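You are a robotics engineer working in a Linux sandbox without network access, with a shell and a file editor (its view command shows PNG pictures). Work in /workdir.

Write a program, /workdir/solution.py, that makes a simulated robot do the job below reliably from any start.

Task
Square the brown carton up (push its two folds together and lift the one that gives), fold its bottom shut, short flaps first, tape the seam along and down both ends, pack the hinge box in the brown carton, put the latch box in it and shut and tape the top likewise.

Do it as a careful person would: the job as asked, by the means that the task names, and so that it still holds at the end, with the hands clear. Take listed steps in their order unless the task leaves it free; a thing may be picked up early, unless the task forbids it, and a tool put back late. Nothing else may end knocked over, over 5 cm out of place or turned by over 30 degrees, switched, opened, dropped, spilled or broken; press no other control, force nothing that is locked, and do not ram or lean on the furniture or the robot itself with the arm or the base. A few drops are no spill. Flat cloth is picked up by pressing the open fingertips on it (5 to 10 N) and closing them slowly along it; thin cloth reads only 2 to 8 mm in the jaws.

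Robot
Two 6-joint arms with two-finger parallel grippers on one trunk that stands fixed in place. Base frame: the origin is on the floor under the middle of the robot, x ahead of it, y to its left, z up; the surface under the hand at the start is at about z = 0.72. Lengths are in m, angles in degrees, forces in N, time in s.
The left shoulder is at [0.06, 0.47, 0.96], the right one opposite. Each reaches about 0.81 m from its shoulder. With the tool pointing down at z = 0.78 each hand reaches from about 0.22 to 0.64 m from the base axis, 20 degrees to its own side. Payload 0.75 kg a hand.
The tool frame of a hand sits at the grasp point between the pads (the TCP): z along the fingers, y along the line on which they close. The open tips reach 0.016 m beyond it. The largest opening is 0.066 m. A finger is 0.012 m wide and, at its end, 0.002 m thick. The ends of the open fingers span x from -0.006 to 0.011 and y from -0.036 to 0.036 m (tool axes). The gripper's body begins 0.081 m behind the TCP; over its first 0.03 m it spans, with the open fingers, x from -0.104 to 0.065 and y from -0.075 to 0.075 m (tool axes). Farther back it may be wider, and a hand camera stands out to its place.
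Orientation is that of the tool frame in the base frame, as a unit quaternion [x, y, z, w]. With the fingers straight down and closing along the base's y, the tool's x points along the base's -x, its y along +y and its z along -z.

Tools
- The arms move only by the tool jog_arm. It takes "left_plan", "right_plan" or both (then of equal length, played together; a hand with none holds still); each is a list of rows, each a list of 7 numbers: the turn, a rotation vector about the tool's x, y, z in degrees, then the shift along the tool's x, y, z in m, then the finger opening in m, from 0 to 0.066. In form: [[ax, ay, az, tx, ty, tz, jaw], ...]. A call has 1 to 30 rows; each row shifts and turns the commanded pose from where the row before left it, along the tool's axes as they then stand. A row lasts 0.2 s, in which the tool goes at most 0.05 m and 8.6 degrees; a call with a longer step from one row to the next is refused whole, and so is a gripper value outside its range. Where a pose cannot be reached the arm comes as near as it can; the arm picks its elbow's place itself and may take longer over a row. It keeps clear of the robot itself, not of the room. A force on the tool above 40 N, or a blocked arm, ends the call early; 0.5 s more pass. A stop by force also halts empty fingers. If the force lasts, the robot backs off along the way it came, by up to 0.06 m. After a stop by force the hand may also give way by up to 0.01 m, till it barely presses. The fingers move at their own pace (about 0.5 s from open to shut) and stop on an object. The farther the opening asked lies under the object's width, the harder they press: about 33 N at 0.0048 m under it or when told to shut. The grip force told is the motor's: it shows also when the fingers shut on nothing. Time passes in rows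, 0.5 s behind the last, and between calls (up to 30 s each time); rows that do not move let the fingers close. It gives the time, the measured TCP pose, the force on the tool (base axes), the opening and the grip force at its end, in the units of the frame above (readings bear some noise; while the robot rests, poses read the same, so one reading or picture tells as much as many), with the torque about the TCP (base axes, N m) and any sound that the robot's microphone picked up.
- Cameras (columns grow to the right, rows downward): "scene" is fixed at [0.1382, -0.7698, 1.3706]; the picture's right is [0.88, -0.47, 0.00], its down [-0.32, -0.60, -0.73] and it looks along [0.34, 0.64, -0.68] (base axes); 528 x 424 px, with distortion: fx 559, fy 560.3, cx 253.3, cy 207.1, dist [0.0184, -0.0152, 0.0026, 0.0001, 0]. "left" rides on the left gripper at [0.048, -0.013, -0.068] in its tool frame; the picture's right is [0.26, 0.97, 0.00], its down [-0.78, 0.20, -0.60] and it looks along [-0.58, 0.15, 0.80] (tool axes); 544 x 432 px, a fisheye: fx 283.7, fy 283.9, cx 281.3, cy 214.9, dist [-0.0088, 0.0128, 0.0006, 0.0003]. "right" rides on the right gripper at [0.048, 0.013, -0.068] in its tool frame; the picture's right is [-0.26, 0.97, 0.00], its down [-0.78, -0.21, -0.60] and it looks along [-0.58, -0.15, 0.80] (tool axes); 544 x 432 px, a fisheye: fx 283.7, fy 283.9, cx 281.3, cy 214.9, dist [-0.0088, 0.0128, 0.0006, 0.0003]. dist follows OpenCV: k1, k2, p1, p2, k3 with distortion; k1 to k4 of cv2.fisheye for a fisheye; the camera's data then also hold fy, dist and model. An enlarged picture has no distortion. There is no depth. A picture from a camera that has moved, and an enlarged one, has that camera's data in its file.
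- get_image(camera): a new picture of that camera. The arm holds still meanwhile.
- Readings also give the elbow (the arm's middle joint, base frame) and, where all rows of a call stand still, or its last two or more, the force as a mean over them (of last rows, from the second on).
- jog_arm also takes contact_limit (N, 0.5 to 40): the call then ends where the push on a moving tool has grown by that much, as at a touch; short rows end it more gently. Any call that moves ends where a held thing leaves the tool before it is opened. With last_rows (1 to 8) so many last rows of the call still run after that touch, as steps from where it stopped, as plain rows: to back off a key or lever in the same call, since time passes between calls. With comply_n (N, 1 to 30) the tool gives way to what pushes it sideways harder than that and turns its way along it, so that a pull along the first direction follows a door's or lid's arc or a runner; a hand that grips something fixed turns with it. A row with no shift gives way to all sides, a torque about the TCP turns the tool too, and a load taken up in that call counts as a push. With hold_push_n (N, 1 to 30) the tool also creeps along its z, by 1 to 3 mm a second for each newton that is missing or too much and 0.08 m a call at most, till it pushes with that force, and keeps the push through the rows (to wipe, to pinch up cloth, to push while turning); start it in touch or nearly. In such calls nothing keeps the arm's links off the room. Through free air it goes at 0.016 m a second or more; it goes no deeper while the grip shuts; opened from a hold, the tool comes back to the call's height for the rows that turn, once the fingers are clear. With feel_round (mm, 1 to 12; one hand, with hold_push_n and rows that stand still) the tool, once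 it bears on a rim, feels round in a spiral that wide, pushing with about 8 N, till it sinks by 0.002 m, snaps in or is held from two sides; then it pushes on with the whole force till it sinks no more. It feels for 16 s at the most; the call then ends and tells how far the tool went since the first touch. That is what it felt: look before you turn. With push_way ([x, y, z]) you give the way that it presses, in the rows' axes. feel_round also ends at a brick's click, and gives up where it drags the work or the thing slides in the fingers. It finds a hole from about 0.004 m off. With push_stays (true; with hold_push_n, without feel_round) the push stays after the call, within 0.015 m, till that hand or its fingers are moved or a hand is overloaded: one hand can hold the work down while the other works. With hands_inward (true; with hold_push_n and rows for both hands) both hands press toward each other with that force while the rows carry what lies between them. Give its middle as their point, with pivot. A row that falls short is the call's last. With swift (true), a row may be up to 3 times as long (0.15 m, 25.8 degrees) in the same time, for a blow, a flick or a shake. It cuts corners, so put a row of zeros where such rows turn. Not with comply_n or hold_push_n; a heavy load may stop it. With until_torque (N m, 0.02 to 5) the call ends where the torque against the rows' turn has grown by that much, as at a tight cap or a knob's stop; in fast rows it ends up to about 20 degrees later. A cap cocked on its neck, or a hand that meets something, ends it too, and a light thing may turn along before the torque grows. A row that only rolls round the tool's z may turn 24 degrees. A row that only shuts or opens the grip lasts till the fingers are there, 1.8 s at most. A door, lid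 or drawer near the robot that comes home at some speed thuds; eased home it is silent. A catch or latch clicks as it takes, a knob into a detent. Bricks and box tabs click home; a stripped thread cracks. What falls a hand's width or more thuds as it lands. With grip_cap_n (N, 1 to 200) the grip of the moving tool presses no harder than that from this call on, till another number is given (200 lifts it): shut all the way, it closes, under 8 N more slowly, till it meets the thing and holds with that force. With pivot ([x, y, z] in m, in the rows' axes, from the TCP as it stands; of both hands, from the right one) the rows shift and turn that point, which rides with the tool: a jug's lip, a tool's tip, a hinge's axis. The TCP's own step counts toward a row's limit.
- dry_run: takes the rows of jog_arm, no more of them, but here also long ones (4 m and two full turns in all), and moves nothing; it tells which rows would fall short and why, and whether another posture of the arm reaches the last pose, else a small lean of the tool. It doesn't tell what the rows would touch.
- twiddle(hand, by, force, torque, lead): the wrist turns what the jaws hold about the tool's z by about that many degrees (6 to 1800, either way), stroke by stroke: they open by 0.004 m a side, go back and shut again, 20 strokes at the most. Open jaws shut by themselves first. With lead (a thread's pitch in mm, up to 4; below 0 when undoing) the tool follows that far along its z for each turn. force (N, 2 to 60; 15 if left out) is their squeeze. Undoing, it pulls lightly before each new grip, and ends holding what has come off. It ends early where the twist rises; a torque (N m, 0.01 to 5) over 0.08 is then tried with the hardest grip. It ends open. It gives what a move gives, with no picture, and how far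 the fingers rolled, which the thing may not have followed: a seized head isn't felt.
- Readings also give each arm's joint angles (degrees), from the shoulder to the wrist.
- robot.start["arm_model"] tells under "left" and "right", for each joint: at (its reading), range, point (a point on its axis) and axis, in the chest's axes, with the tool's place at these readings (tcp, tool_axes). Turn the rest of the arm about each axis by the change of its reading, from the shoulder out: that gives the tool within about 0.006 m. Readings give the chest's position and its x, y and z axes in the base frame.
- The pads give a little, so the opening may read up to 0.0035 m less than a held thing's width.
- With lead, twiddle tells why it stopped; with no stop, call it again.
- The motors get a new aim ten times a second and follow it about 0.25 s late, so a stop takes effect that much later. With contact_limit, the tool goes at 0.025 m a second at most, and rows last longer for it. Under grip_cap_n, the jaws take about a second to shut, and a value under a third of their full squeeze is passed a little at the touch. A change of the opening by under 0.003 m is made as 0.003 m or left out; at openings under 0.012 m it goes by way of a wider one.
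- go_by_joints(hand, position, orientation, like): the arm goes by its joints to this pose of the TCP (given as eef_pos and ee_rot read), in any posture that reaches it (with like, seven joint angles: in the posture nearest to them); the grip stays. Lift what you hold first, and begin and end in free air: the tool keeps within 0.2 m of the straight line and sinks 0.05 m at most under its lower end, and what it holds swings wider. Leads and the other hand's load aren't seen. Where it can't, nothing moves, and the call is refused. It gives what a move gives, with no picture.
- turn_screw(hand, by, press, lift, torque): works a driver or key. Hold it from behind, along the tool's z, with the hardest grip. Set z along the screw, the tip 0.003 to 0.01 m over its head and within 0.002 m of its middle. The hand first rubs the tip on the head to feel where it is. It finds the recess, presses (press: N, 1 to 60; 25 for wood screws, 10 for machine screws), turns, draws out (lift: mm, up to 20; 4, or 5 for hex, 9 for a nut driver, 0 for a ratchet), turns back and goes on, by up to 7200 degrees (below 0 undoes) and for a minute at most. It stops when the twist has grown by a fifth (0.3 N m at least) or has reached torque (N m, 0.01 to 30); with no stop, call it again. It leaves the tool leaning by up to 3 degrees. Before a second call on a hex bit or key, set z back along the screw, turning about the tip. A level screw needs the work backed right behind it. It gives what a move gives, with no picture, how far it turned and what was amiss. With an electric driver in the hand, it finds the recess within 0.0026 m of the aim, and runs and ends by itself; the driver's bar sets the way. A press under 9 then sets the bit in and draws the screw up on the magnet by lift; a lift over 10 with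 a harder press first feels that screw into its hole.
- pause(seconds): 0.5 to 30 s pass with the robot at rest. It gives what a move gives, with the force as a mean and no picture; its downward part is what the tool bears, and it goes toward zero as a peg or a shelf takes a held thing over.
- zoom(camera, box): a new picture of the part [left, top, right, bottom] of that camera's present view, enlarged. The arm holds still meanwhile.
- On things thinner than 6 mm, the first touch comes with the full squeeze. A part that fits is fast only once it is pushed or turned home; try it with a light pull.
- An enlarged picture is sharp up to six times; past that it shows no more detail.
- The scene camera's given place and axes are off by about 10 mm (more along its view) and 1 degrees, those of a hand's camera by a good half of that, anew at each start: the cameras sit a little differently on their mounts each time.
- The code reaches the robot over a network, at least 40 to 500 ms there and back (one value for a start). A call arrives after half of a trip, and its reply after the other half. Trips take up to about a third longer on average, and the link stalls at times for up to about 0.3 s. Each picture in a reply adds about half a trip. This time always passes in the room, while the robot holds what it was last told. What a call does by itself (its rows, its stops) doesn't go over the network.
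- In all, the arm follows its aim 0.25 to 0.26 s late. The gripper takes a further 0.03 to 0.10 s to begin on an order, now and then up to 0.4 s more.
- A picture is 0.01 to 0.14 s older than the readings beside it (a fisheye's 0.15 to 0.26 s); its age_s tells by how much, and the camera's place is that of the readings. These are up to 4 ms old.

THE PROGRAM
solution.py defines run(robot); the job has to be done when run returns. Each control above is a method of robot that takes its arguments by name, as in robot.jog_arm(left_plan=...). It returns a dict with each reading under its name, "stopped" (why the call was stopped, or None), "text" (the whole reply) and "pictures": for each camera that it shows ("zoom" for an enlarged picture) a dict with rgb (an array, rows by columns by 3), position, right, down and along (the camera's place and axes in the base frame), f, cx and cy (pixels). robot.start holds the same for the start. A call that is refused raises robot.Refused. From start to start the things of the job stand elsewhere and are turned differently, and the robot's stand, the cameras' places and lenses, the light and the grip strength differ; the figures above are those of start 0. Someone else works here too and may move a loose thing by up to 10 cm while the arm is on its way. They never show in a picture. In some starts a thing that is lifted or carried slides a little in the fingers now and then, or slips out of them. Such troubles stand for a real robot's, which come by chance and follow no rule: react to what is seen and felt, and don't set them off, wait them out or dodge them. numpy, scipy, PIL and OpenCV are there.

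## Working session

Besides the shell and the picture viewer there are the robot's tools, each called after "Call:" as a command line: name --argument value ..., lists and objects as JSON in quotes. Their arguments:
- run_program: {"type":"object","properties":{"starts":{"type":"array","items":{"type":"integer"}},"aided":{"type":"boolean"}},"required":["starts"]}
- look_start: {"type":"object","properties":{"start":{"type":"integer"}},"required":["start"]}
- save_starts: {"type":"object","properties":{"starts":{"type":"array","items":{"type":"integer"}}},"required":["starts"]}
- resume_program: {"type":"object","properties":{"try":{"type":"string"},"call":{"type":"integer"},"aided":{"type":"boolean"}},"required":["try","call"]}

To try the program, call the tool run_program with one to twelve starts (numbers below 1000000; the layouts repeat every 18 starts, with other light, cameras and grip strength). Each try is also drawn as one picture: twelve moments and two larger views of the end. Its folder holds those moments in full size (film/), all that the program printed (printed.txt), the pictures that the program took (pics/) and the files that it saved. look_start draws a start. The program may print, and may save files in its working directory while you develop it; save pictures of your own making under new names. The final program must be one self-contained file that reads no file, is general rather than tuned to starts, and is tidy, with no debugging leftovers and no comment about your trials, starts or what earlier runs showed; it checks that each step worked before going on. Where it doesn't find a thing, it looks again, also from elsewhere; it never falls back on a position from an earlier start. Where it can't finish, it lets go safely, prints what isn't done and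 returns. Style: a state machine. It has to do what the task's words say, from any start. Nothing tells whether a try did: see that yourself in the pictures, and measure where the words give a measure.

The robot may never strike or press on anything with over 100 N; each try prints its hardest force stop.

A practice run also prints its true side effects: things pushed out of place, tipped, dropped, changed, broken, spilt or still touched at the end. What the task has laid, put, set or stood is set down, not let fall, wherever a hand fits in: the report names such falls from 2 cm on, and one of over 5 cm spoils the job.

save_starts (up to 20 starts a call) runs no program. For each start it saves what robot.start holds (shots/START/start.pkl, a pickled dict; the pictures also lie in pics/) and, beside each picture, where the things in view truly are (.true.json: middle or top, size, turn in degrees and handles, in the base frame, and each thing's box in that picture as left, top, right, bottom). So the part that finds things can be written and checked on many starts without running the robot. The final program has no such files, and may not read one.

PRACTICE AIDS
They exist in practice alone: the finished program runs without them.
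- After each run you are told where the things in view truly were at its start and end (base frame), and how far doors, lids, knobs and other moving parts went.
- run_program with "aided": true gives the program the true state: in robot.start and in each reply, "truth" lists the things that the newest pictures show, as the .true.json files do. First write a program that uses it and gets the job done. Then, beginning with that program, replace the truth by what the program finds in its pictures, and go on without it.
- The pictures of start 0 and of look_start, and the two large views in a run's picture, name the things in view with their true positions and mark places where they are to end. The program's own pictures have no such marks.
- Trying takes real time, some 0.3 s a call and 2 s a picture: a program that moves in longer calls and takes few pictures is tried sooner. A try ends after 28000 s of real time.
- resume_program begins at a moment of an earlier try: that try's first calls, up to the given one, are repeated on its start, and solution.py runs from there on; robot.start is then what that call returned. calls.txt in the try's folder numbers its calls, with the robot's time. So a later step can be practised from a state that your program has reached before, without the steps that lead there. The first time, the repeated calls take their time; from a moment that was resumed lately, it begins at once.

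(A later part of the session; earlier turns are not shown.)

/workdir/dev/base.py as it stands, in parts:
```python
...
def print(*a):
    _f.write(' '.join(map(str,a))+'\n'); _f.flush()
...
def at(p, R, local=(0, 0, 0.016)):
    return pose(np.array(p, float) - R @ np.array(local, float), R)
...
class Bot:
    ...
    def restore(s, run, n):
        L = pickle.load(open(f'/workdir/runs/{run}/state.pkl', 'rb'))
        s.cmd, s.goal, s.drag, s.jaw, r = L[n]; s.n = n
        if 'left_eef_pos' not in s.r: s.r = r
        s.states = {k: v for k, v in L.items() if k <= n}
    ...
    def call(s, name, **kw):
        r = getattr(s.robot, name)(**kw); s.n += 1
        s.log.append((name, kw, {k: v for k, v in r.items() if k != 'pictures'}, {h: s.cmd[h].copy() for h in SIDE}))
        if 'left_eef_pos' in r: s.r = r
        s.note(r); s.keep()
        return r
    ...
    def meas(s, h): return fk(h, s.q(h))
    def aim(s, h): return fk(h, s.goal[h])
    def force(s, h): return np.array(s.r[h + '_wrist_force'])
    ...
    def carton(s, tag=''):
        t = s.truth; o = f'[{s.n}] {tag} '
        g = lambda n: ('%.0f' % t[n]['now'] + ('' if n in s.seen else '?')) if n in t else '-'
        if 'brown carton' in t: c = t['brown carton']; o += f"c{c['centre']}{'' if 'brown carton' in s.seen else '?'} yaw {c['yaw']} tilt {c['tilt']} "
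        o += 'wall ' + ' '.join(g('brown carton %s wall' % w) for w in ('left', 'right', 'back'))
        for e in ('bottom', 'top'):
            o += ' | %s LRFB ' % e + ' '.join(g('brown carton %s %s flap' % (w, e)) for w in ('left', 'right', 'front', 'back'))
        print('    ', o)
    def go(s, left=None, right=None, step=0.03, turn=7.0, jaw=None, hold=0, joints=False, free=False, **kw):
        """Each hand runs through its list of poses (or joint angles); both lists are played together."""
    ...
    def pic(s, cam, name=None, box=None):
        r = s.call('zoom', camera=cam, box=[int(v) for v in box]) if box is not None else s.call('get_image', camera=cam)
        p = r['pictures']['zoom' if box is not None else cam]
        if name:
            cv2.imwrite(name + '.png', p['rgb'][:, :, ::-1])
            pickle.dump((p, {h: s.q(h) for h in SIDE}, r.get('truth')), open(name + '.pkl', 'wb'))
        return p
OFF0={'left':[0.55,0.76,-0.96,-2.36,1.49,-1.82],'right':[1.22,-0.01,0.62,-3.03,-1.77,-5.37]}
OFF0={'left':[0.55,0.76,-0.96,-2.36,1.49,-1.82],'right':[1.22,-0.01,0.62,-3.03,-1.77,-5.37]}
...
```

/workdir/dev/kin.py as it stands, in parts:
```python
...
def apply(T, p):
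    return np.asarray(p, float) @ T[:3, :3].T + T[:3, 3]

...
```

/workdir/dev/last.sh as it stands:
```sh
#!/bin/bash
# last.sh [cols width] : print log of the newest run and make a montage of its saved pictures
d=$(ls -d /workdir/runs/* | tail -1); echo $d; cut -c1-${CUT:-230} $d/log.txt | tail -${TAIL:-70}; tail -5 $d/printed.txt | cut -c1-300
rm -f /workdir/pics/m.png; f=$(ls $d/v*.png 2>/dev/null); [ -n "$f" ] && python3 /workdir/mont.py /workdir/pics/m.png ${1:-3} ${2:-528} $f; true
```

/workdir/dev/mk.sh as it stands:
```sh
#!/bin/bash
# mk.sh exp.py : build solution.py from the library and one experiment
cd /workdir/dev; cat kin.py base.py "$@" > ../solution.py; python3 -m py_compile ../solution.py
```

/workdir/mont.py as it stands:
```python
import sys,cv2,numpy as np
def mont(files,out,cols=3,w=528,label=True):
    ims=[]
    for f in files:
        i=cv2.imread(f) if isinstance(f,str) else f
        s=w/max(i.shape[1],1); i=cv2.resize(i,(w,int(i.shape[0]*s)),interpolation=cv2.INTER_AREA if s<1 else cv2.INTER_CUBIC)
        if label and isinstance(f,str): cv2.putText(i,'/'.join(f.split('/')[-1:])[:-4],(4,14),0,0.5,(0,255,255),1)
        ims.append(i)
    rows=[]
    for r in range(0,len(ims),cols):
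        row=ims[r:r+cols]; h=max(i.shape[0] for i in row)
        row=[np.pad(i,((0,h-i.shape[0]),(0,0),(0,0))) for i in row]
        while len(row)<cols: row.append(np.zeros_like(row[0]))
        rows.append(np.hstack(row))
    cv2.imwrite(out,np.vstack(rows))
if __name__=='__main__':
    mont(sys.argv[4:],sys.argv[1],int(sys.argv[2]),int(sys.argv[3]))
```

View /workdir/pics/m.png

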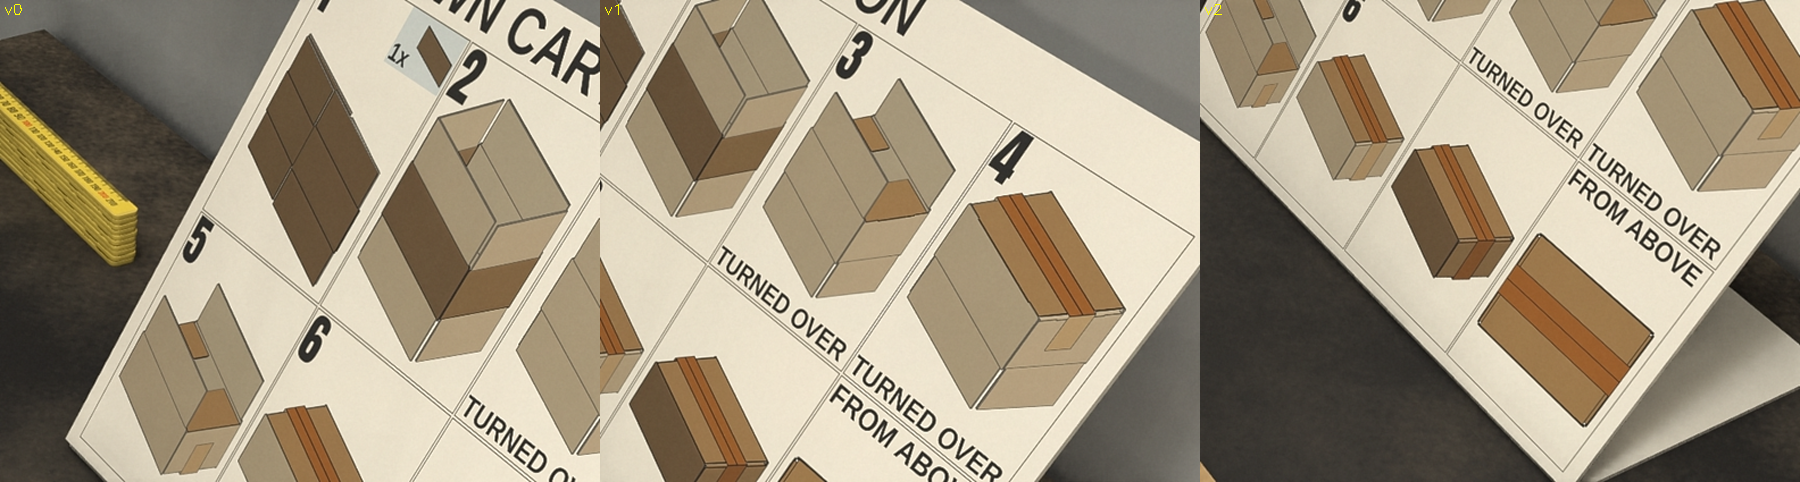

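```bash
cd /workdir; for r in 016 017 018 023; do echo == $r; sed -n '/^def run/,$p' runs/${r}_start0/solution.py | tail -22 | cut -c1-200; cut -c1-170 runs/${r}_start0/log.txt | tail -22; grep -o "truly, parts that move.*" runs/${r}_start0/printed.txt | cut -c1-200; done 2>/dev/null | head -150
```

```text
== 016
    RR=aim([0,0.8,-1],[0,1,0.8]); RL=aim([0,-0.85,-1],[0,1,-0.85])
    ang=lambda: b.truth['brown carton left wall']['now']
    tip=lambda h: apply(b.meas(h),[0,0,0.016])
    say=lambda t,r: print(b.n,t,tip('right'),tip('left'),b.force('right'),b.force('left'),ang(),b.truth['brown carton']['centre'],b.truth['brown carton']['tilt'],r['stopped'] or '')
    arc=lambda t,r=0.15: np.array([x,-0.243-r*np.cos(np.radians(t)),0.7225+r*np.sin(np.radians(t))])
    print(apply(b.aim('right'),[0,0,0.016]),apply(b.aim('left'),[0,0,0.016]))
    b.pic('scene')
    for t in (22,30,45,60):
        r=b.go(right=at(arc(t,0.147)+[0,0.002,0],RR),left=at([x,-0.024,0.7228],RL),step=0.008); say(t,r)
    def release(t):
        r=b.go(right=at(arc(t,0.18)+[0,-0.02,0],RR),step=0.008); say('off',r)
        r=b.go(right=at(arc(t-30,0.19),RR),step=0.02); say('off',r)
        r=b.call('pause',seconds=3); say('later',r)
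    release(60)
    b.pic('scene','v1')
    t=ang()
    b.go(right=[at(arc(t-5,0.17),RR),at(arc(t,0.149),RR)],step=0.01)
    for t in (60,70,80,90):
        r=b.go(right=at(arc(t,0.148),RR),step=0.008); say(t,r)
    b.pic('scene','v2'); b.pic('right','v3'); b.pic('left','v4')
    release(90)
    b.pic('scene','v5'); b.carton()
[ 0.3209 -0.382   0.7598] [ 0.3198 -0.03    0.7278]
31 22 [ 0.3222 -0.3828  0.7763] [ 0.3259 -0.0209  0.7211] [  2.2 -11.5  -5.5] [1.1 2.4 7.2] 21.3 [0.327, -0.132, 0.722] 0 
32 30 [ 0.3224 -0.3739  0.7953] [ 0.3259 -0.0206  0.7209] [ 6.3 -9.7 -5.2] [1.2 3.7 8. ] 29.3 [0.327, -0.132, 0.722] 0 
33 45 [ 0.3207 -0.3487  0.8269] [ 0.3254 -0.0192  0.7192] [-0.1 -4.9 -5.1] [1.6 2.8 8. ] 44.7 [0.327, -0.131, 0.722] 0 
34 60 [ 0.3237 -0.3179  0.8517] [ 0.3254 -0.0192  0.7192] [-0.2 -5.1 -4.1] [1.9 2.2 8. ] 60.1 [0.328, -0.131, 0.722] 0 
35 off [ 0.323  -0.3529  0.8792] [ 0.3253 -0.0193  0.7192] [ 1.3  1.6 -7.3] [2.  2.6 6.8] 13.9 [0.327, -0.132, 0.722] 0 
36 off [ 0.3203 -0.405   0.8183] [ 0.3253 -0.0193  0.7192] [-7.2  1.5  4.8] [1.2 3.2 7. ] 13.9 [0.327, -0.132, 0.722] 0 
37 later [ 0.3216 -0.4065  0.8176] [ 0.3253 -0.0193  0.7192] [-5.2  1.7  3.3] [1.5 1.6 6.6] 13.9 [0.327, -0.132, 0.722] 0 
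40 60 [ 0.3243 -0.3191  0.8504] [ 0.3264 -0.018   0.7191] [-0.4 -2.4 -7.8] [ 0.4  7.9 10.4] 58.9 [0.329, -0.13, 0.722] 0 
41 70 [ 0.3246 -0.295   0.8623] [ 0.3264 -0.018   0.7191] [ 0.5 -3.9 -3.1] [1.9 6.1 9.1] 69.6 [0.329, -0.13, 0.722] 0 
42 80 [ 0.3247 -0.2708  0.8699] [ 0.3264 -0.018   0.7191] [ 0.6 -3.  -4.4] [1.  5.3 9.2] 79.5 [0.329, -0.131, 0.723] 0 
43 90 [ 0.3247 -0.2442  0.8729] [ 0.3264 -0.0179  0.7191] [-8.8 -8.4  9.7] [0.6 4.7 5.7] 89.9 [0.329, -0.131, 0.723] 1 
47 off [ 0.3219 -0.2644  0.9016] [ 0.3264 -0.018   0.7191] [-0.2  0.8 -7.6] [0.4 6.6 9.1] 73.2 [0.327, -0.13, 0.738] 8 
48 off [ 0.3192 -0.3373  0.8867] [ 0.3262 -0.0181  0.7191] [-0.5  0.3  2.8] [0.7 6.1 9. ] 32.0 [0.327, -0.131, 0.722] 0 
49 later [ 0.3183 -0.3385  0.8858] [ 0.3262 -0.0181  0.7191] [0.2 2.2 2. ] [1.4 6.4 8.8] 32.0 [0.327, -0.131, 0.722] 0 
     [50]  c[0.327, -0.131, 0.722] yaw -91.0 tilt 0 wall 32 32 148 | bottom LRFB 0 -0 0 0 | top LRFB 0 -0 0? 0
== 017
def run(robot):
    b = Bot(robot,OFF0); b.restore('016_start0',49); x=0.323
    RR=aim([0,0.8,-1],[0,1,0.8]); RL=aim([0,-0.85,-1],[0,1,-0.85])
    ang=lambda: b.truth['brown carton left wall']['now']
    tip=lambda h: apply(b.meas(h),[0,0,0.016])
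    say=lambda t,r: print(b.n,t,tip('right'),tip('left'),b.force('right'),b.force('left'),ang(),b.truth['brown carton']['centre'],b.truth['brown carton']['tilt'],r['stopped'] or '')
    arc=lambda t,r=0.15: np.array([x,-0.241-r*np.cos(np.radians(t)),0.7225+r*np.sin(np.radians(t))])
    b.pic('scene')
    def cycle(top,wait):
        t=ang()
        b.go(right=[at(arc(t,0.19),RR),at(arc(t-2,0.165),RR),at(arc(t,0.149),RR)],step=0.015)
        r=b.go(right=[at(arc(a,0.149),RR) for a in np.linspace(t,top,8)],step=0.015); say('top',r)
        if wait: r=b.call('pause',seconds=wait); say('held',r)
        r=b.go(right=[at(arc(a,0.151),RR) for a in np.linspace(top,45,5)]+[at(arc(40,0.19),RR)],step=0.02); say('off',r)
    cycle(89,0); cycle(89,0); cycle(89,30); cycle(89,30)
    r=b.call('pause',seconds=30); say('rest',r)
    b.pic('scene','v5'); b.carton()
52 top [ 0.3237 -0.2448  0.8731] [ 0.3261 -0.018   0.7192] [-7.5 -5.   6.1] [0.  4.  7.1] 89.8 [0.327, -0.131, 0.723] 1 
53 off [ 0.3241 -0.3852  0.8444] [ 0.3261 -0.018   0.7192] [ 0.3  1.4 -8. ] [0.1 5.4 8.3] 35.2 [0.327, -0.13, 0.722] 0 
55 top [ 0.3239 -0.2442  0.8728] [ 0.326  -0.0181  0.7192] [-7.7 -7.2  9.4] [0.7 5.2 6.9] 90.1 [0.327, -0.131, 0.723] 1 
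56 off [ 0.3234 -0.3862  0.8446] [ 0.326  -0.0182  0.7192] [ 1.2  1.2 -7.7] [0.3 6.3 8.2] 36.7 [0.326, -0.13, 0.722] 0 
58 top [ 0.3233 -0.2444  0.873 ] [ 0.326  -0.0182  0.7192] [-7.8 -5.6  6.7] [1.6 4.2 7.6] 90.0 [0.327, -0.132, 0.723] 1 
59 held [ 0.3261 -0.244   0.8729] [ 0.3259 -0.0182  0.7192] [-2.5 -4.7  8.4] [1.1 5.  8.6] 90.2 [0.329, -0.132, 0.723] 1 
60 off [ 0.3227 -0.386   0.8441] [ 0.3259 -0.0182  0.7192] [ 0.4  0.7 -8.3] [0.3 5.8 9.1] 40.4 [0.327, -0.131, 0.722] 0 
62 top [ 0.3237 -0.2444  0.8731] [ 0.3259 -0.0184  0.7192] [-9.2 -6.7  8.6] [1.9 4.8 6.4] 90.1 [0.327, -0.132, 0.723] 1 
63 held [ 0.3265 -0.244   0.8728] [ 0.326  -0.0184  0.7192] [-2.5 -4.5  7.8] [0.6 4.3 7.7] 90.3 [0.329, -0.132, 0.723] 1 
64 off [ 0.3218 -0.3849  0.8446] [ 0.3259 -0.0184  0.7192] [ 0.3  1.3 -7.5] [0.4 4.3 8. ] 40.5 [0.327, -0.131, 0.722] 0 
65 rest [ 0.324  -0.3866  0.8478] [ 0.3259 -0.0183  0.7191] [ 2.1  0.2 -2.7] [1.4 5.  7.5] 40.5 [0.327, -0.131, 0.722] 0 
     [66]  c[0.327, -0.131, 0.722] yaw -91.0 tilt 0 wall 40 40 140 | bottom LRFB 0 -0 1 0 | top LRFB 0 -0? - 0
== 018
def run(robot):
    b = Bot(robot,OFF0)
    G=np.array([0.354,-0.556,0.749]); nose=G+rz(10)@[0.13,-0.02,0]
    V=[(G,ry(35)@DOWN,0.28,200),(nose,ry(35)@DOWN,0.17,110),(nose,rz(-70)@ry(-20)@DOWN,0.2,90),(G,rz(-90)@ry(-25)@DOWN,0.3,200),(G,rz(80)@ry(-25)@DOWN,0.3,200),(nose,rz(100)@ry(-25)@DOWN,0.2,90)]
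    b.go(right=at([0.35,-0.45,1.0],DOWN))
    for i,(t,R,d,w) in enumerate(V):
        T=view('right',t,R,d); print(T[:3,3],ik('right',T,b.goal['right']))
        b.go(right=[shift(b.aim('right'),[0,0,0.06]),shift(T,[0,0,0.06]),T],joints=True,hold=2); b.show('v',['right'])
        b.pic('right','v%d'%i,box=[281-w,215-w*0.8,281+w,215+w*0.8])
        b.pic('right','w%d'%i)
    print(b.truth['red tape gun'])
[ 0.3503 -0.5264  0.9425] [-7.9233 15.3326 99.7971 -4.5992 99.5821 -7.2712]
[2] v r p[ 0.3495 -0.5264  0.937 ] d[-0.8 -0.  -5.5] dr[ 1.1  0.4 -0. ] F[1.4 0.6 4. ] T[0.01, 0.31, 0.04] gap 0.066 g 0.0 q[ -8.  16. 100.  -4.  99.  -8.] 
[ 0.4834 -0.5402  0.8338] [ -7.4378  48.8506  63.6642  -4.357  102.2237  -7.0281]
[5] v r p[ 0.4827 -0.5356  0.8278] d[-0.7  4.6 -6. ] dr[1.1 0.5 0. ] F[ 2.8 -1.1  3.7] T[0.01, 0.28, 0.04] gap 0.066 g 0.0 q[ -7.  50.  64.  -3. 102.  -7.] 
[ 0.4694 -0.4577  0.8126] [ 11.2041  24.2548 109.8124 -27.8833  46.2798 100.7357]
[8] v r p[ 0.4666 -0.4544  0.81  ] d[-2.8  3.3 -2.5] dr[0.8 0.3 0.4] F[2.4 0.6 4.1] T[-0.04, 0.27, -0.11] gap 0.066 g 0.1 q[ 11.  24. 110. -27.  46. 100.] 
[ 0.3867 -0.3694  0.8522] [ 29.5259  17.4898 113.0261 -24.0423  64.5036 132.8724]
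[11] v r p[ 0.385  -0.3678  0.8502] d[-1.7  1.6 -2. ] dr[ 0.4  0.4 -0.1] F[0.8 0.5 3.8] T[-0.14, 0.27, -0.08] gap 0.066 g 0.0 q[ 30.  18. 113. -23.  64. 133.] 
[ 0.2894 -0.7341  0.8522] [-58.2665  22.3187 104.9194  17.1366  72.7014 213.715 ]
!! limit right [-58.  11. 101. -24.  65. 128.] [ 30.  22. 113.  17.  82. 217.]
[15] v r p[ 0.3835 -0.5581  0.9002] d[ 94.1 176.   48. ] dr[-5.5 -6.7 96. ] F[-9.   2.7 -1.5] T[-0.17, -0.27, 0.06] gap 0.066 g 0.0 q[-14.  14. 104.  -2.  79. 170.] 
     ['right hand out of reach, approached as far as the arm can: row 1 (row 1: joint 6 at its end (1 is at the shoulder); short by 0.012 m and 6.0 degrees)']
[ 0.4857 -0.655   0.804 ] [-31.3315  44.6691  74.4868  18.8893  78.5916 221.9882]
!! limit right [-58.  16.  72.  16.  73. 214.] [-31.  45. 105.  19.  86. 225.]
[18] v r p[ 0.3742 -0.5377  0.9508] d[-111.5  117.3  146.8] dr[-3.2 -6.9 78.9] F[11.7 -2.6  0.2] T[0.16, 0.28, 0.02] gap 0.066 g 0.0 q[-11.   9. 102.  -1.  87. 170.] 
     ['right hand out of reach, approached as far as the arm can: row 5 (row 5: joint 6 at its end (1 is at the shoulder); short by 0.028 m and 2.0 degrees)']
{'name': 'red tape gun', 'centre': [0.354, -0.556, 0.749], 'size': [0.307, 0.125, 0.058], 'yaw': 10.0, 'tilt': 0, 'foot_top_z': [0.72, 0.778], 'handles': [[0.265, -0.589,
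== 023
    RR=aim([0,0.8,-1],[0,1,0.8]); RL=aim([0,-0.85,-1],[0,1,-0.85])
    tip=lambda h: apply(b.meas(h),[0,0,0.016])
    A=lambda n: b.truth['brown carton '+n]['now']
    say=lambda t,r: print(b.n,t,tip('right'),tip('left'),b.force('right'),b.force('left'),'wall',A('left wall'),'flap',A('left top flap'),'F',A('front top flap'),'B',A('back top flap'),b.truth['brown 
    b.pic('scene')
    def tool(head,pitch=15):
        z=rz(head)@ry(pitch)@[1,0,0]; R=aim(z,np.cross(z,[0,0,1]))
        return R if R[2,0]<0 else R@rz(180)
    r=b.go(left=[at([x,0.0,0.73],RL),at([x,0.04,0.82],RL)],step=0.015); say('off',r)
    hinge=np.array([0.327+0.042,-0.021,0.795])
    def P(a,r=0.05): return hinge+rz(-a)@[r,0.0045,0]
    r=b.go(left=at(P(0)+[0,0.04,0.0],tool(-95)),joints=True); say('at',r); b.show('at')
    b.pic('scene','v0')
    for a,h,rad in ((0,-95,.05),(20,-100,.05),(45,-110,.05),(70,-120,.05),(90,-130,.045),(100,-138,.04),(112,-145,.04),(125,-150,.035)):
        r=b.go(left=at(P(a,rad),tool(h)),step=0.008,turn=4); say(a,r)
        if r['stopped']: break
    b.pic('scene','v1'); b.pic('left','v2')
    r=b.call('pause',seconds=5)
    r=b.go(left=b.aim('left')@pose([0,0,-0.07]),step=0.008); say('back',r)
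    r=b.go(right=b.aim('right')@pose([0,0,-0.03]),step=0.004); say('free',r)
    r=b.call('pause',seconds=10); say('later',r)
    b.pic('scene','v3'); b.pic('left','v4'); b.carton()
```

```bash
cd /workdir; cat > dev/x1.py <<'E'
def run(robot):
    b = Bot(robot,OFF0); b.restore('016_start0',43); x=0.323
    RR=aim([0,0.8,-1],[0,1,0.8]); RL=aim([0,-0.85,-1],[0,1,-0.85])
    ang=lambda: b.truth['brown carton left wall']['now']
    tip=lambda h: apply(b.meas(h),[0,0,0.016])
    say=lambda t,r: print(b.n,t,tip('right'),tip('left'),b.force('right'),b.force('left'),ang(),b.truth['brown carton']['centre'],b.truth['brown carton']['tilt'],r['stopped'] or '')
    arc=lambda t,r=0.15: np.array([x,-0.243-r*np.cos(np.radians(t)),0.7225+r*np.sin(np.radians(t))])
    b.pic('scene')
    r=b.go(left=[at([x,0.0,0.73],RL),at([x,0.09,0.80],RL)],step=0.015); say('off',r)
    for t in (95,100,110,120,130,138):
        r=b.go(right=at(arc(t,0.148),RR),step=0.008); say(t,r)
        if t in (110,138): b.pic('scene','v%d'%t)
    r=b.call('pause',seconds=3); say('held',r)
    for t in (120,105,90):
        r=b.go(right=at(arc(t,0.152),RR),step=0.008); say(t,r)
    r=b.go(right=at(arc(80,0.19),RR),step=0.008); say('off',r)
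    r=b.call('pause',seconds=10); say('later',r)
    b.pic('scene','v5'); b.carton()
E
dev/mk.sh x1.py
```

```text
(no output)
```

Call:
resume_program --try "016_start0" --call 43 --aided true

```text
start 0: the program ran to its end; ended at 97 s after 17 calls; force stops 0; side effects: none; picture: runs/026_start0/film.png
truly, at the start (base frame, m): brown carton middle [0.32, -0.135, 0.722], turned -90.0 degrees; hinge box middle [0.394, 0.201, 0.734], turned -170.0 degrees; brown carton inside top [0.28, -0.135, 0.798], turned -90.0 degrees; latch box middle [0.444, 0.1, 0.737], turned 175.0 degrees; brown carton left wall middle [0.32, -0.1, 0.728], turned to 2.0 degrees (shut 90.0, open 0.0); brown carton left top flap middle [0.4, -0.1, 0.728], turned to 0.0 degrees (shut 90.0, open 0.0); brown carton left bottom flap middle [0.24, -0.1, 0.728], turned to 0.0 degrees (shut 90.0, open 0.0); brown carton front top flap middle [0.404, -0.135, 0.722], turned to 0.0 degrees (shut 90.0, open 0.0); brown carton front bottom flap middle [0.236, -0.135, 0.722], turned to 0.0 degrees (shut 90.0, open 0.0); brown carton back wall middle [0.32, -0.285, 0.731], turned to 178.0 degrees (shut 90.0, open 0.0); brown carton back top flap middle [0.404, -0.285, 0.731], turned to 0.0 degrees (shut 90.0, open 0.0); brown carton back bottom flap middle [0.236, -0.285, 0.731], turned to 0.0 degrees (shut 90.0, open 0.0); brown carton right wall middle [0.32, -0.32, 0.724], turned to 2.0 degrees (shut 90.0, open 0.0); brown carton right top flap middle [0.4, -0.32, 0.724], turned to -0.0 degrees (shut 90.0, open 0.0); brown carton right bottom flap middle [0.24, -0.32, 0.724], turned to -0.0 degrees (shut 90.0, open 0.0); leaflet middle [0.699, -0.21, 0.853], turned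 -90.0 degrees
truly, at the end (base frame, m): brown carton middle [0.329, -0.143, 0.722], turned -91.0 degrees; hinge box middle [0.394, 0.201, 0.734], turned -170.0 degrees; brown carton inside top [0.289, -0.142, 0.798], turned -91.0 degrees; latch box middle [0.444, 0.1, 0.737], turned 175.0 degrees; brown carton right wall middle [0.327, -0.254, 0.799], turned to 90.3 degrees (shut 90.0, open 0.0); brown carton left wall middle [0.33, -0.031, 0.799], turned to 90.3 degrees (shut 90.0, open 0.0); brown carton left bottom flap middle [0.25, -0.03, 0.799], turned to 0.0 degrees (shut 90.0, open 0.0); brown carton right bottom flap middle [0.247, -0.253, 0.799], turned to -0.0 degrees (shut 90.0, open 0.0); brown carton back wall middle [0.329, -0.142, 0.875], turned to 89.7 degrees (shut 90.0, open 0.0); brown carton right top flap middle [0.407, -0.255, 0.799], turned to -0.0 degrees (shut 90.0, open 0.0); brown carton left top flap middle [0.41, -0.031, 0.799], turned to 0.0 degrees (shut 90.0, open 0.0); brown carton back bottom flap middle [0.245, -0.141, 0.875], turned to 0.0 degrees (shut 90.0, open 0.0); brown carton back top flap middle [0.412, -0.143, 0.875], turned to 0.0 degrees (shut 90.0, open 0.0); brown carton front bottom flap middle [0.245, -0.142, 0.722], turned to 0.1 degrees (shut 90.0, open 0.0); red tape gun middle [0.361, -0.557, 0.749], turned 9.0 degrees; leaflet middle [0.699, -0.21, 0.853], turned -90.0 degrees
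truly, parts that move: brown carton left wall turns from 90 (shut) to 0 (open) degrees: 2 at the start, 2 to 135 on the way, 90.3 at the end; brown carton left top flap turns from 90 (shut) to 0 (open) degrees: 0 at the start, 0 to 0 on the way, 0 at the end; brown carton left bottom flap turns from 90 (shut) to 0 (open) degrees: 0 at the start, 0 to 0 on the way, 0 at the end; brown carton front top flap turns from 90 (shut) to 0 (open) degrees: 0 at the start, 0 to 0.1 on the way, 0.1 at the end; brown carton front bottom flap turns from 90 (shut) to 0 (open) degrees: 0 at the start, 0 to 0.1 on the way, 0.1 at the end; brown carton back wall turns from 90 (shut) to 0 (open) degrees: 178 at the start, 45 to 178 on the way, 89.7 at the end; brown carton back top flap turns from 90 (shut) to 0 (open) degrees: 0 at the start, 0 to 0 on the way, 0 at the end; brown carton back bottom flap turns from 90 (shut) to 0 (open) degrees: 0 at the start, 0 to 0 on the way, 0 at the end
```

```bash
cd /workdir; dev/last.sh 3 528
```

```text
/workdir/runs/026_start0
45 off [ 0.3248 -0.242   0.8728] [0.3193 0.0912 0.7937] [-6.1 -4.8  8.9] [ 6.2 -7.6 -8.6] 90.1 [0.329, -0.131, 0.722] 0 
46 95 [ 0.3246 -0.2296  0.8727] [0.3192 0.0919 0.7936] [-6.2 -4.9  8.4] [ 6.  -6.2 -8.1] 94.8 [0.329, -0.131, 0.722] 0 
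47 100 [ 0.3244 -0.2164  0.8712] [0.3191 0.092  0.7937] [-6.2 -3.7  7.8] [ 5.8 -7.4 -8.2] 100.0 [0.329, -0.131, 0.722] 0 
48 110 [ 0.3242 -0.1904  0.8647] [0.3189 0.0922 0.7939] [-6.3 -4.1  7.7] [ 6.4 -6.5 -8.2] 110.2 [0.329, -0.131, 0.722] 0 
50 120 [ 0.3241 -0.166   0.8536] [0.3189 0.0924 0.7941] [-4.5 -2.7  8.7] [ 4.  -5.4 -7.3] 120.5 [0.329, -0.131, 0.722] 0 
51 130 [ 0.3233 -0.1468  0.837 ] [0.3191 0.0926 0.7942] [-5.4 -3.7  6.3] [ 4.2 -4.9 -6.5] 131.8 [0.33, -0.136, 0.722] 0 
52 138 [ 0.331  -0.1334  0.8306] [0.3191 0.0927 0.7944] [ -4.9 -11.4  18.7] [ 3.7 -5.  -7.6] 135.0 [0.329, -0.129, 0.722] 0 
54 held [ 0.3322 -0.1325  0.8308] [0.3189 0.0928 0.7953] [ -4.8 -10.1  18.4] [ 3.  -4.1 -6. ] 135.0 [0.329, -0.128, 0.722] 0 
55 120 [ 0.3201 -0.1689  0.8483] [0.3189 0.0928 0.7956] [ 8.3  4.7 -0.2] [ 3.7 -3.7 -5.9] 124.7 [0.329, -0.143, 0.722] 0 
56 105 [ 0.3209 -0.2057  0.866 ] [0.3189 0.0929 0.7958] [ 8.1  4.8 -1.2] [ 3.  -3.5 -5.3] 108.9 [0.329, -0.143, 0.722] 0 
57 90 [ 0.3208 -0.2425  0.8728] [0.319  0.0929 0.796 ] [ 7.5  5.2 -3.5] [ 3.6 -3.  -5.8] 94.5 [0.329, -0.143, 0.722] 0 
58 off [ 0.3224 -0.2764  0.9091] [0.3191 0.0929 0.7964] [ 0.3  1.3 -7.7] [ 2.5 -2.9 -4.7] 90.3 [0.329, -0.143, 0.722] 0 
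59 later [ 0.324  -0.2762  0.912 ] [0.3192 0.0927 0.7981] [ 4.1  1.9 -4.6] [ 2.1 -2.3 -3.9] 90.3 [0.329, -0.143, 0.722] 0 
     [60]  c[0.329, -0.143, 0.722] yaw -91.0 tilt 0 wall 90 90 90 | bottom LRFB 0 -0 0 0 | top LRFB 0 -0 0? 0
```

View /workdir/pics/m.png

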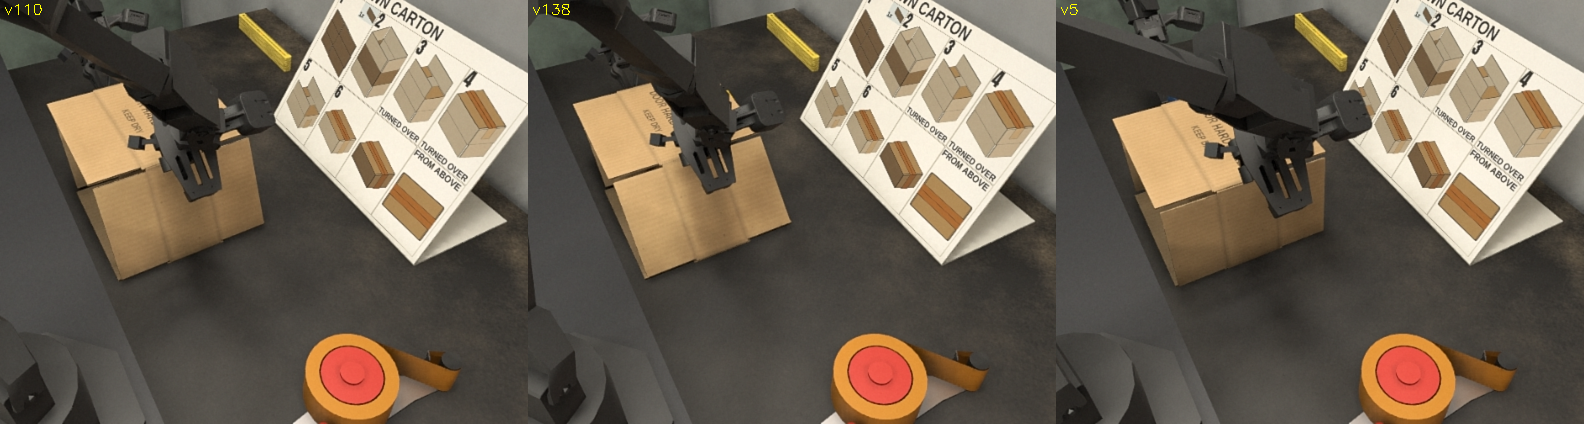

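```bash
cd /workdir; python3 mont.py pics/m.png 3 600 runs/018_start0/v0.png runs/018_start0/v1.png runs/018_start0/v2.png runs/018_start0/v3.png runs/003_start0/gun_zoom.png runs/003_start0/gun2_zoom.png; ls runs/021_start0 runs/022_start0
```

```text
runs/021_start0:
calls.txt
film
film.png
log.txt
pics
printed.txt
solution.py
state.pkl
v0.pkl
v0.png
v1.pkl
v1.png
v2.pkl
v2.png
v3.pkl
v3.png

runs/022_start0:
calls.txt
film
film.png
log.txt
pics
printed.txt
solution.py
state.pkl
v004.pkl
v004.png
v013.pkl
v013.png
v110.pkl
v110.png
v135.pkl
v135.png
v142.pkl
v142.png
v2.pkl
v2.png
```

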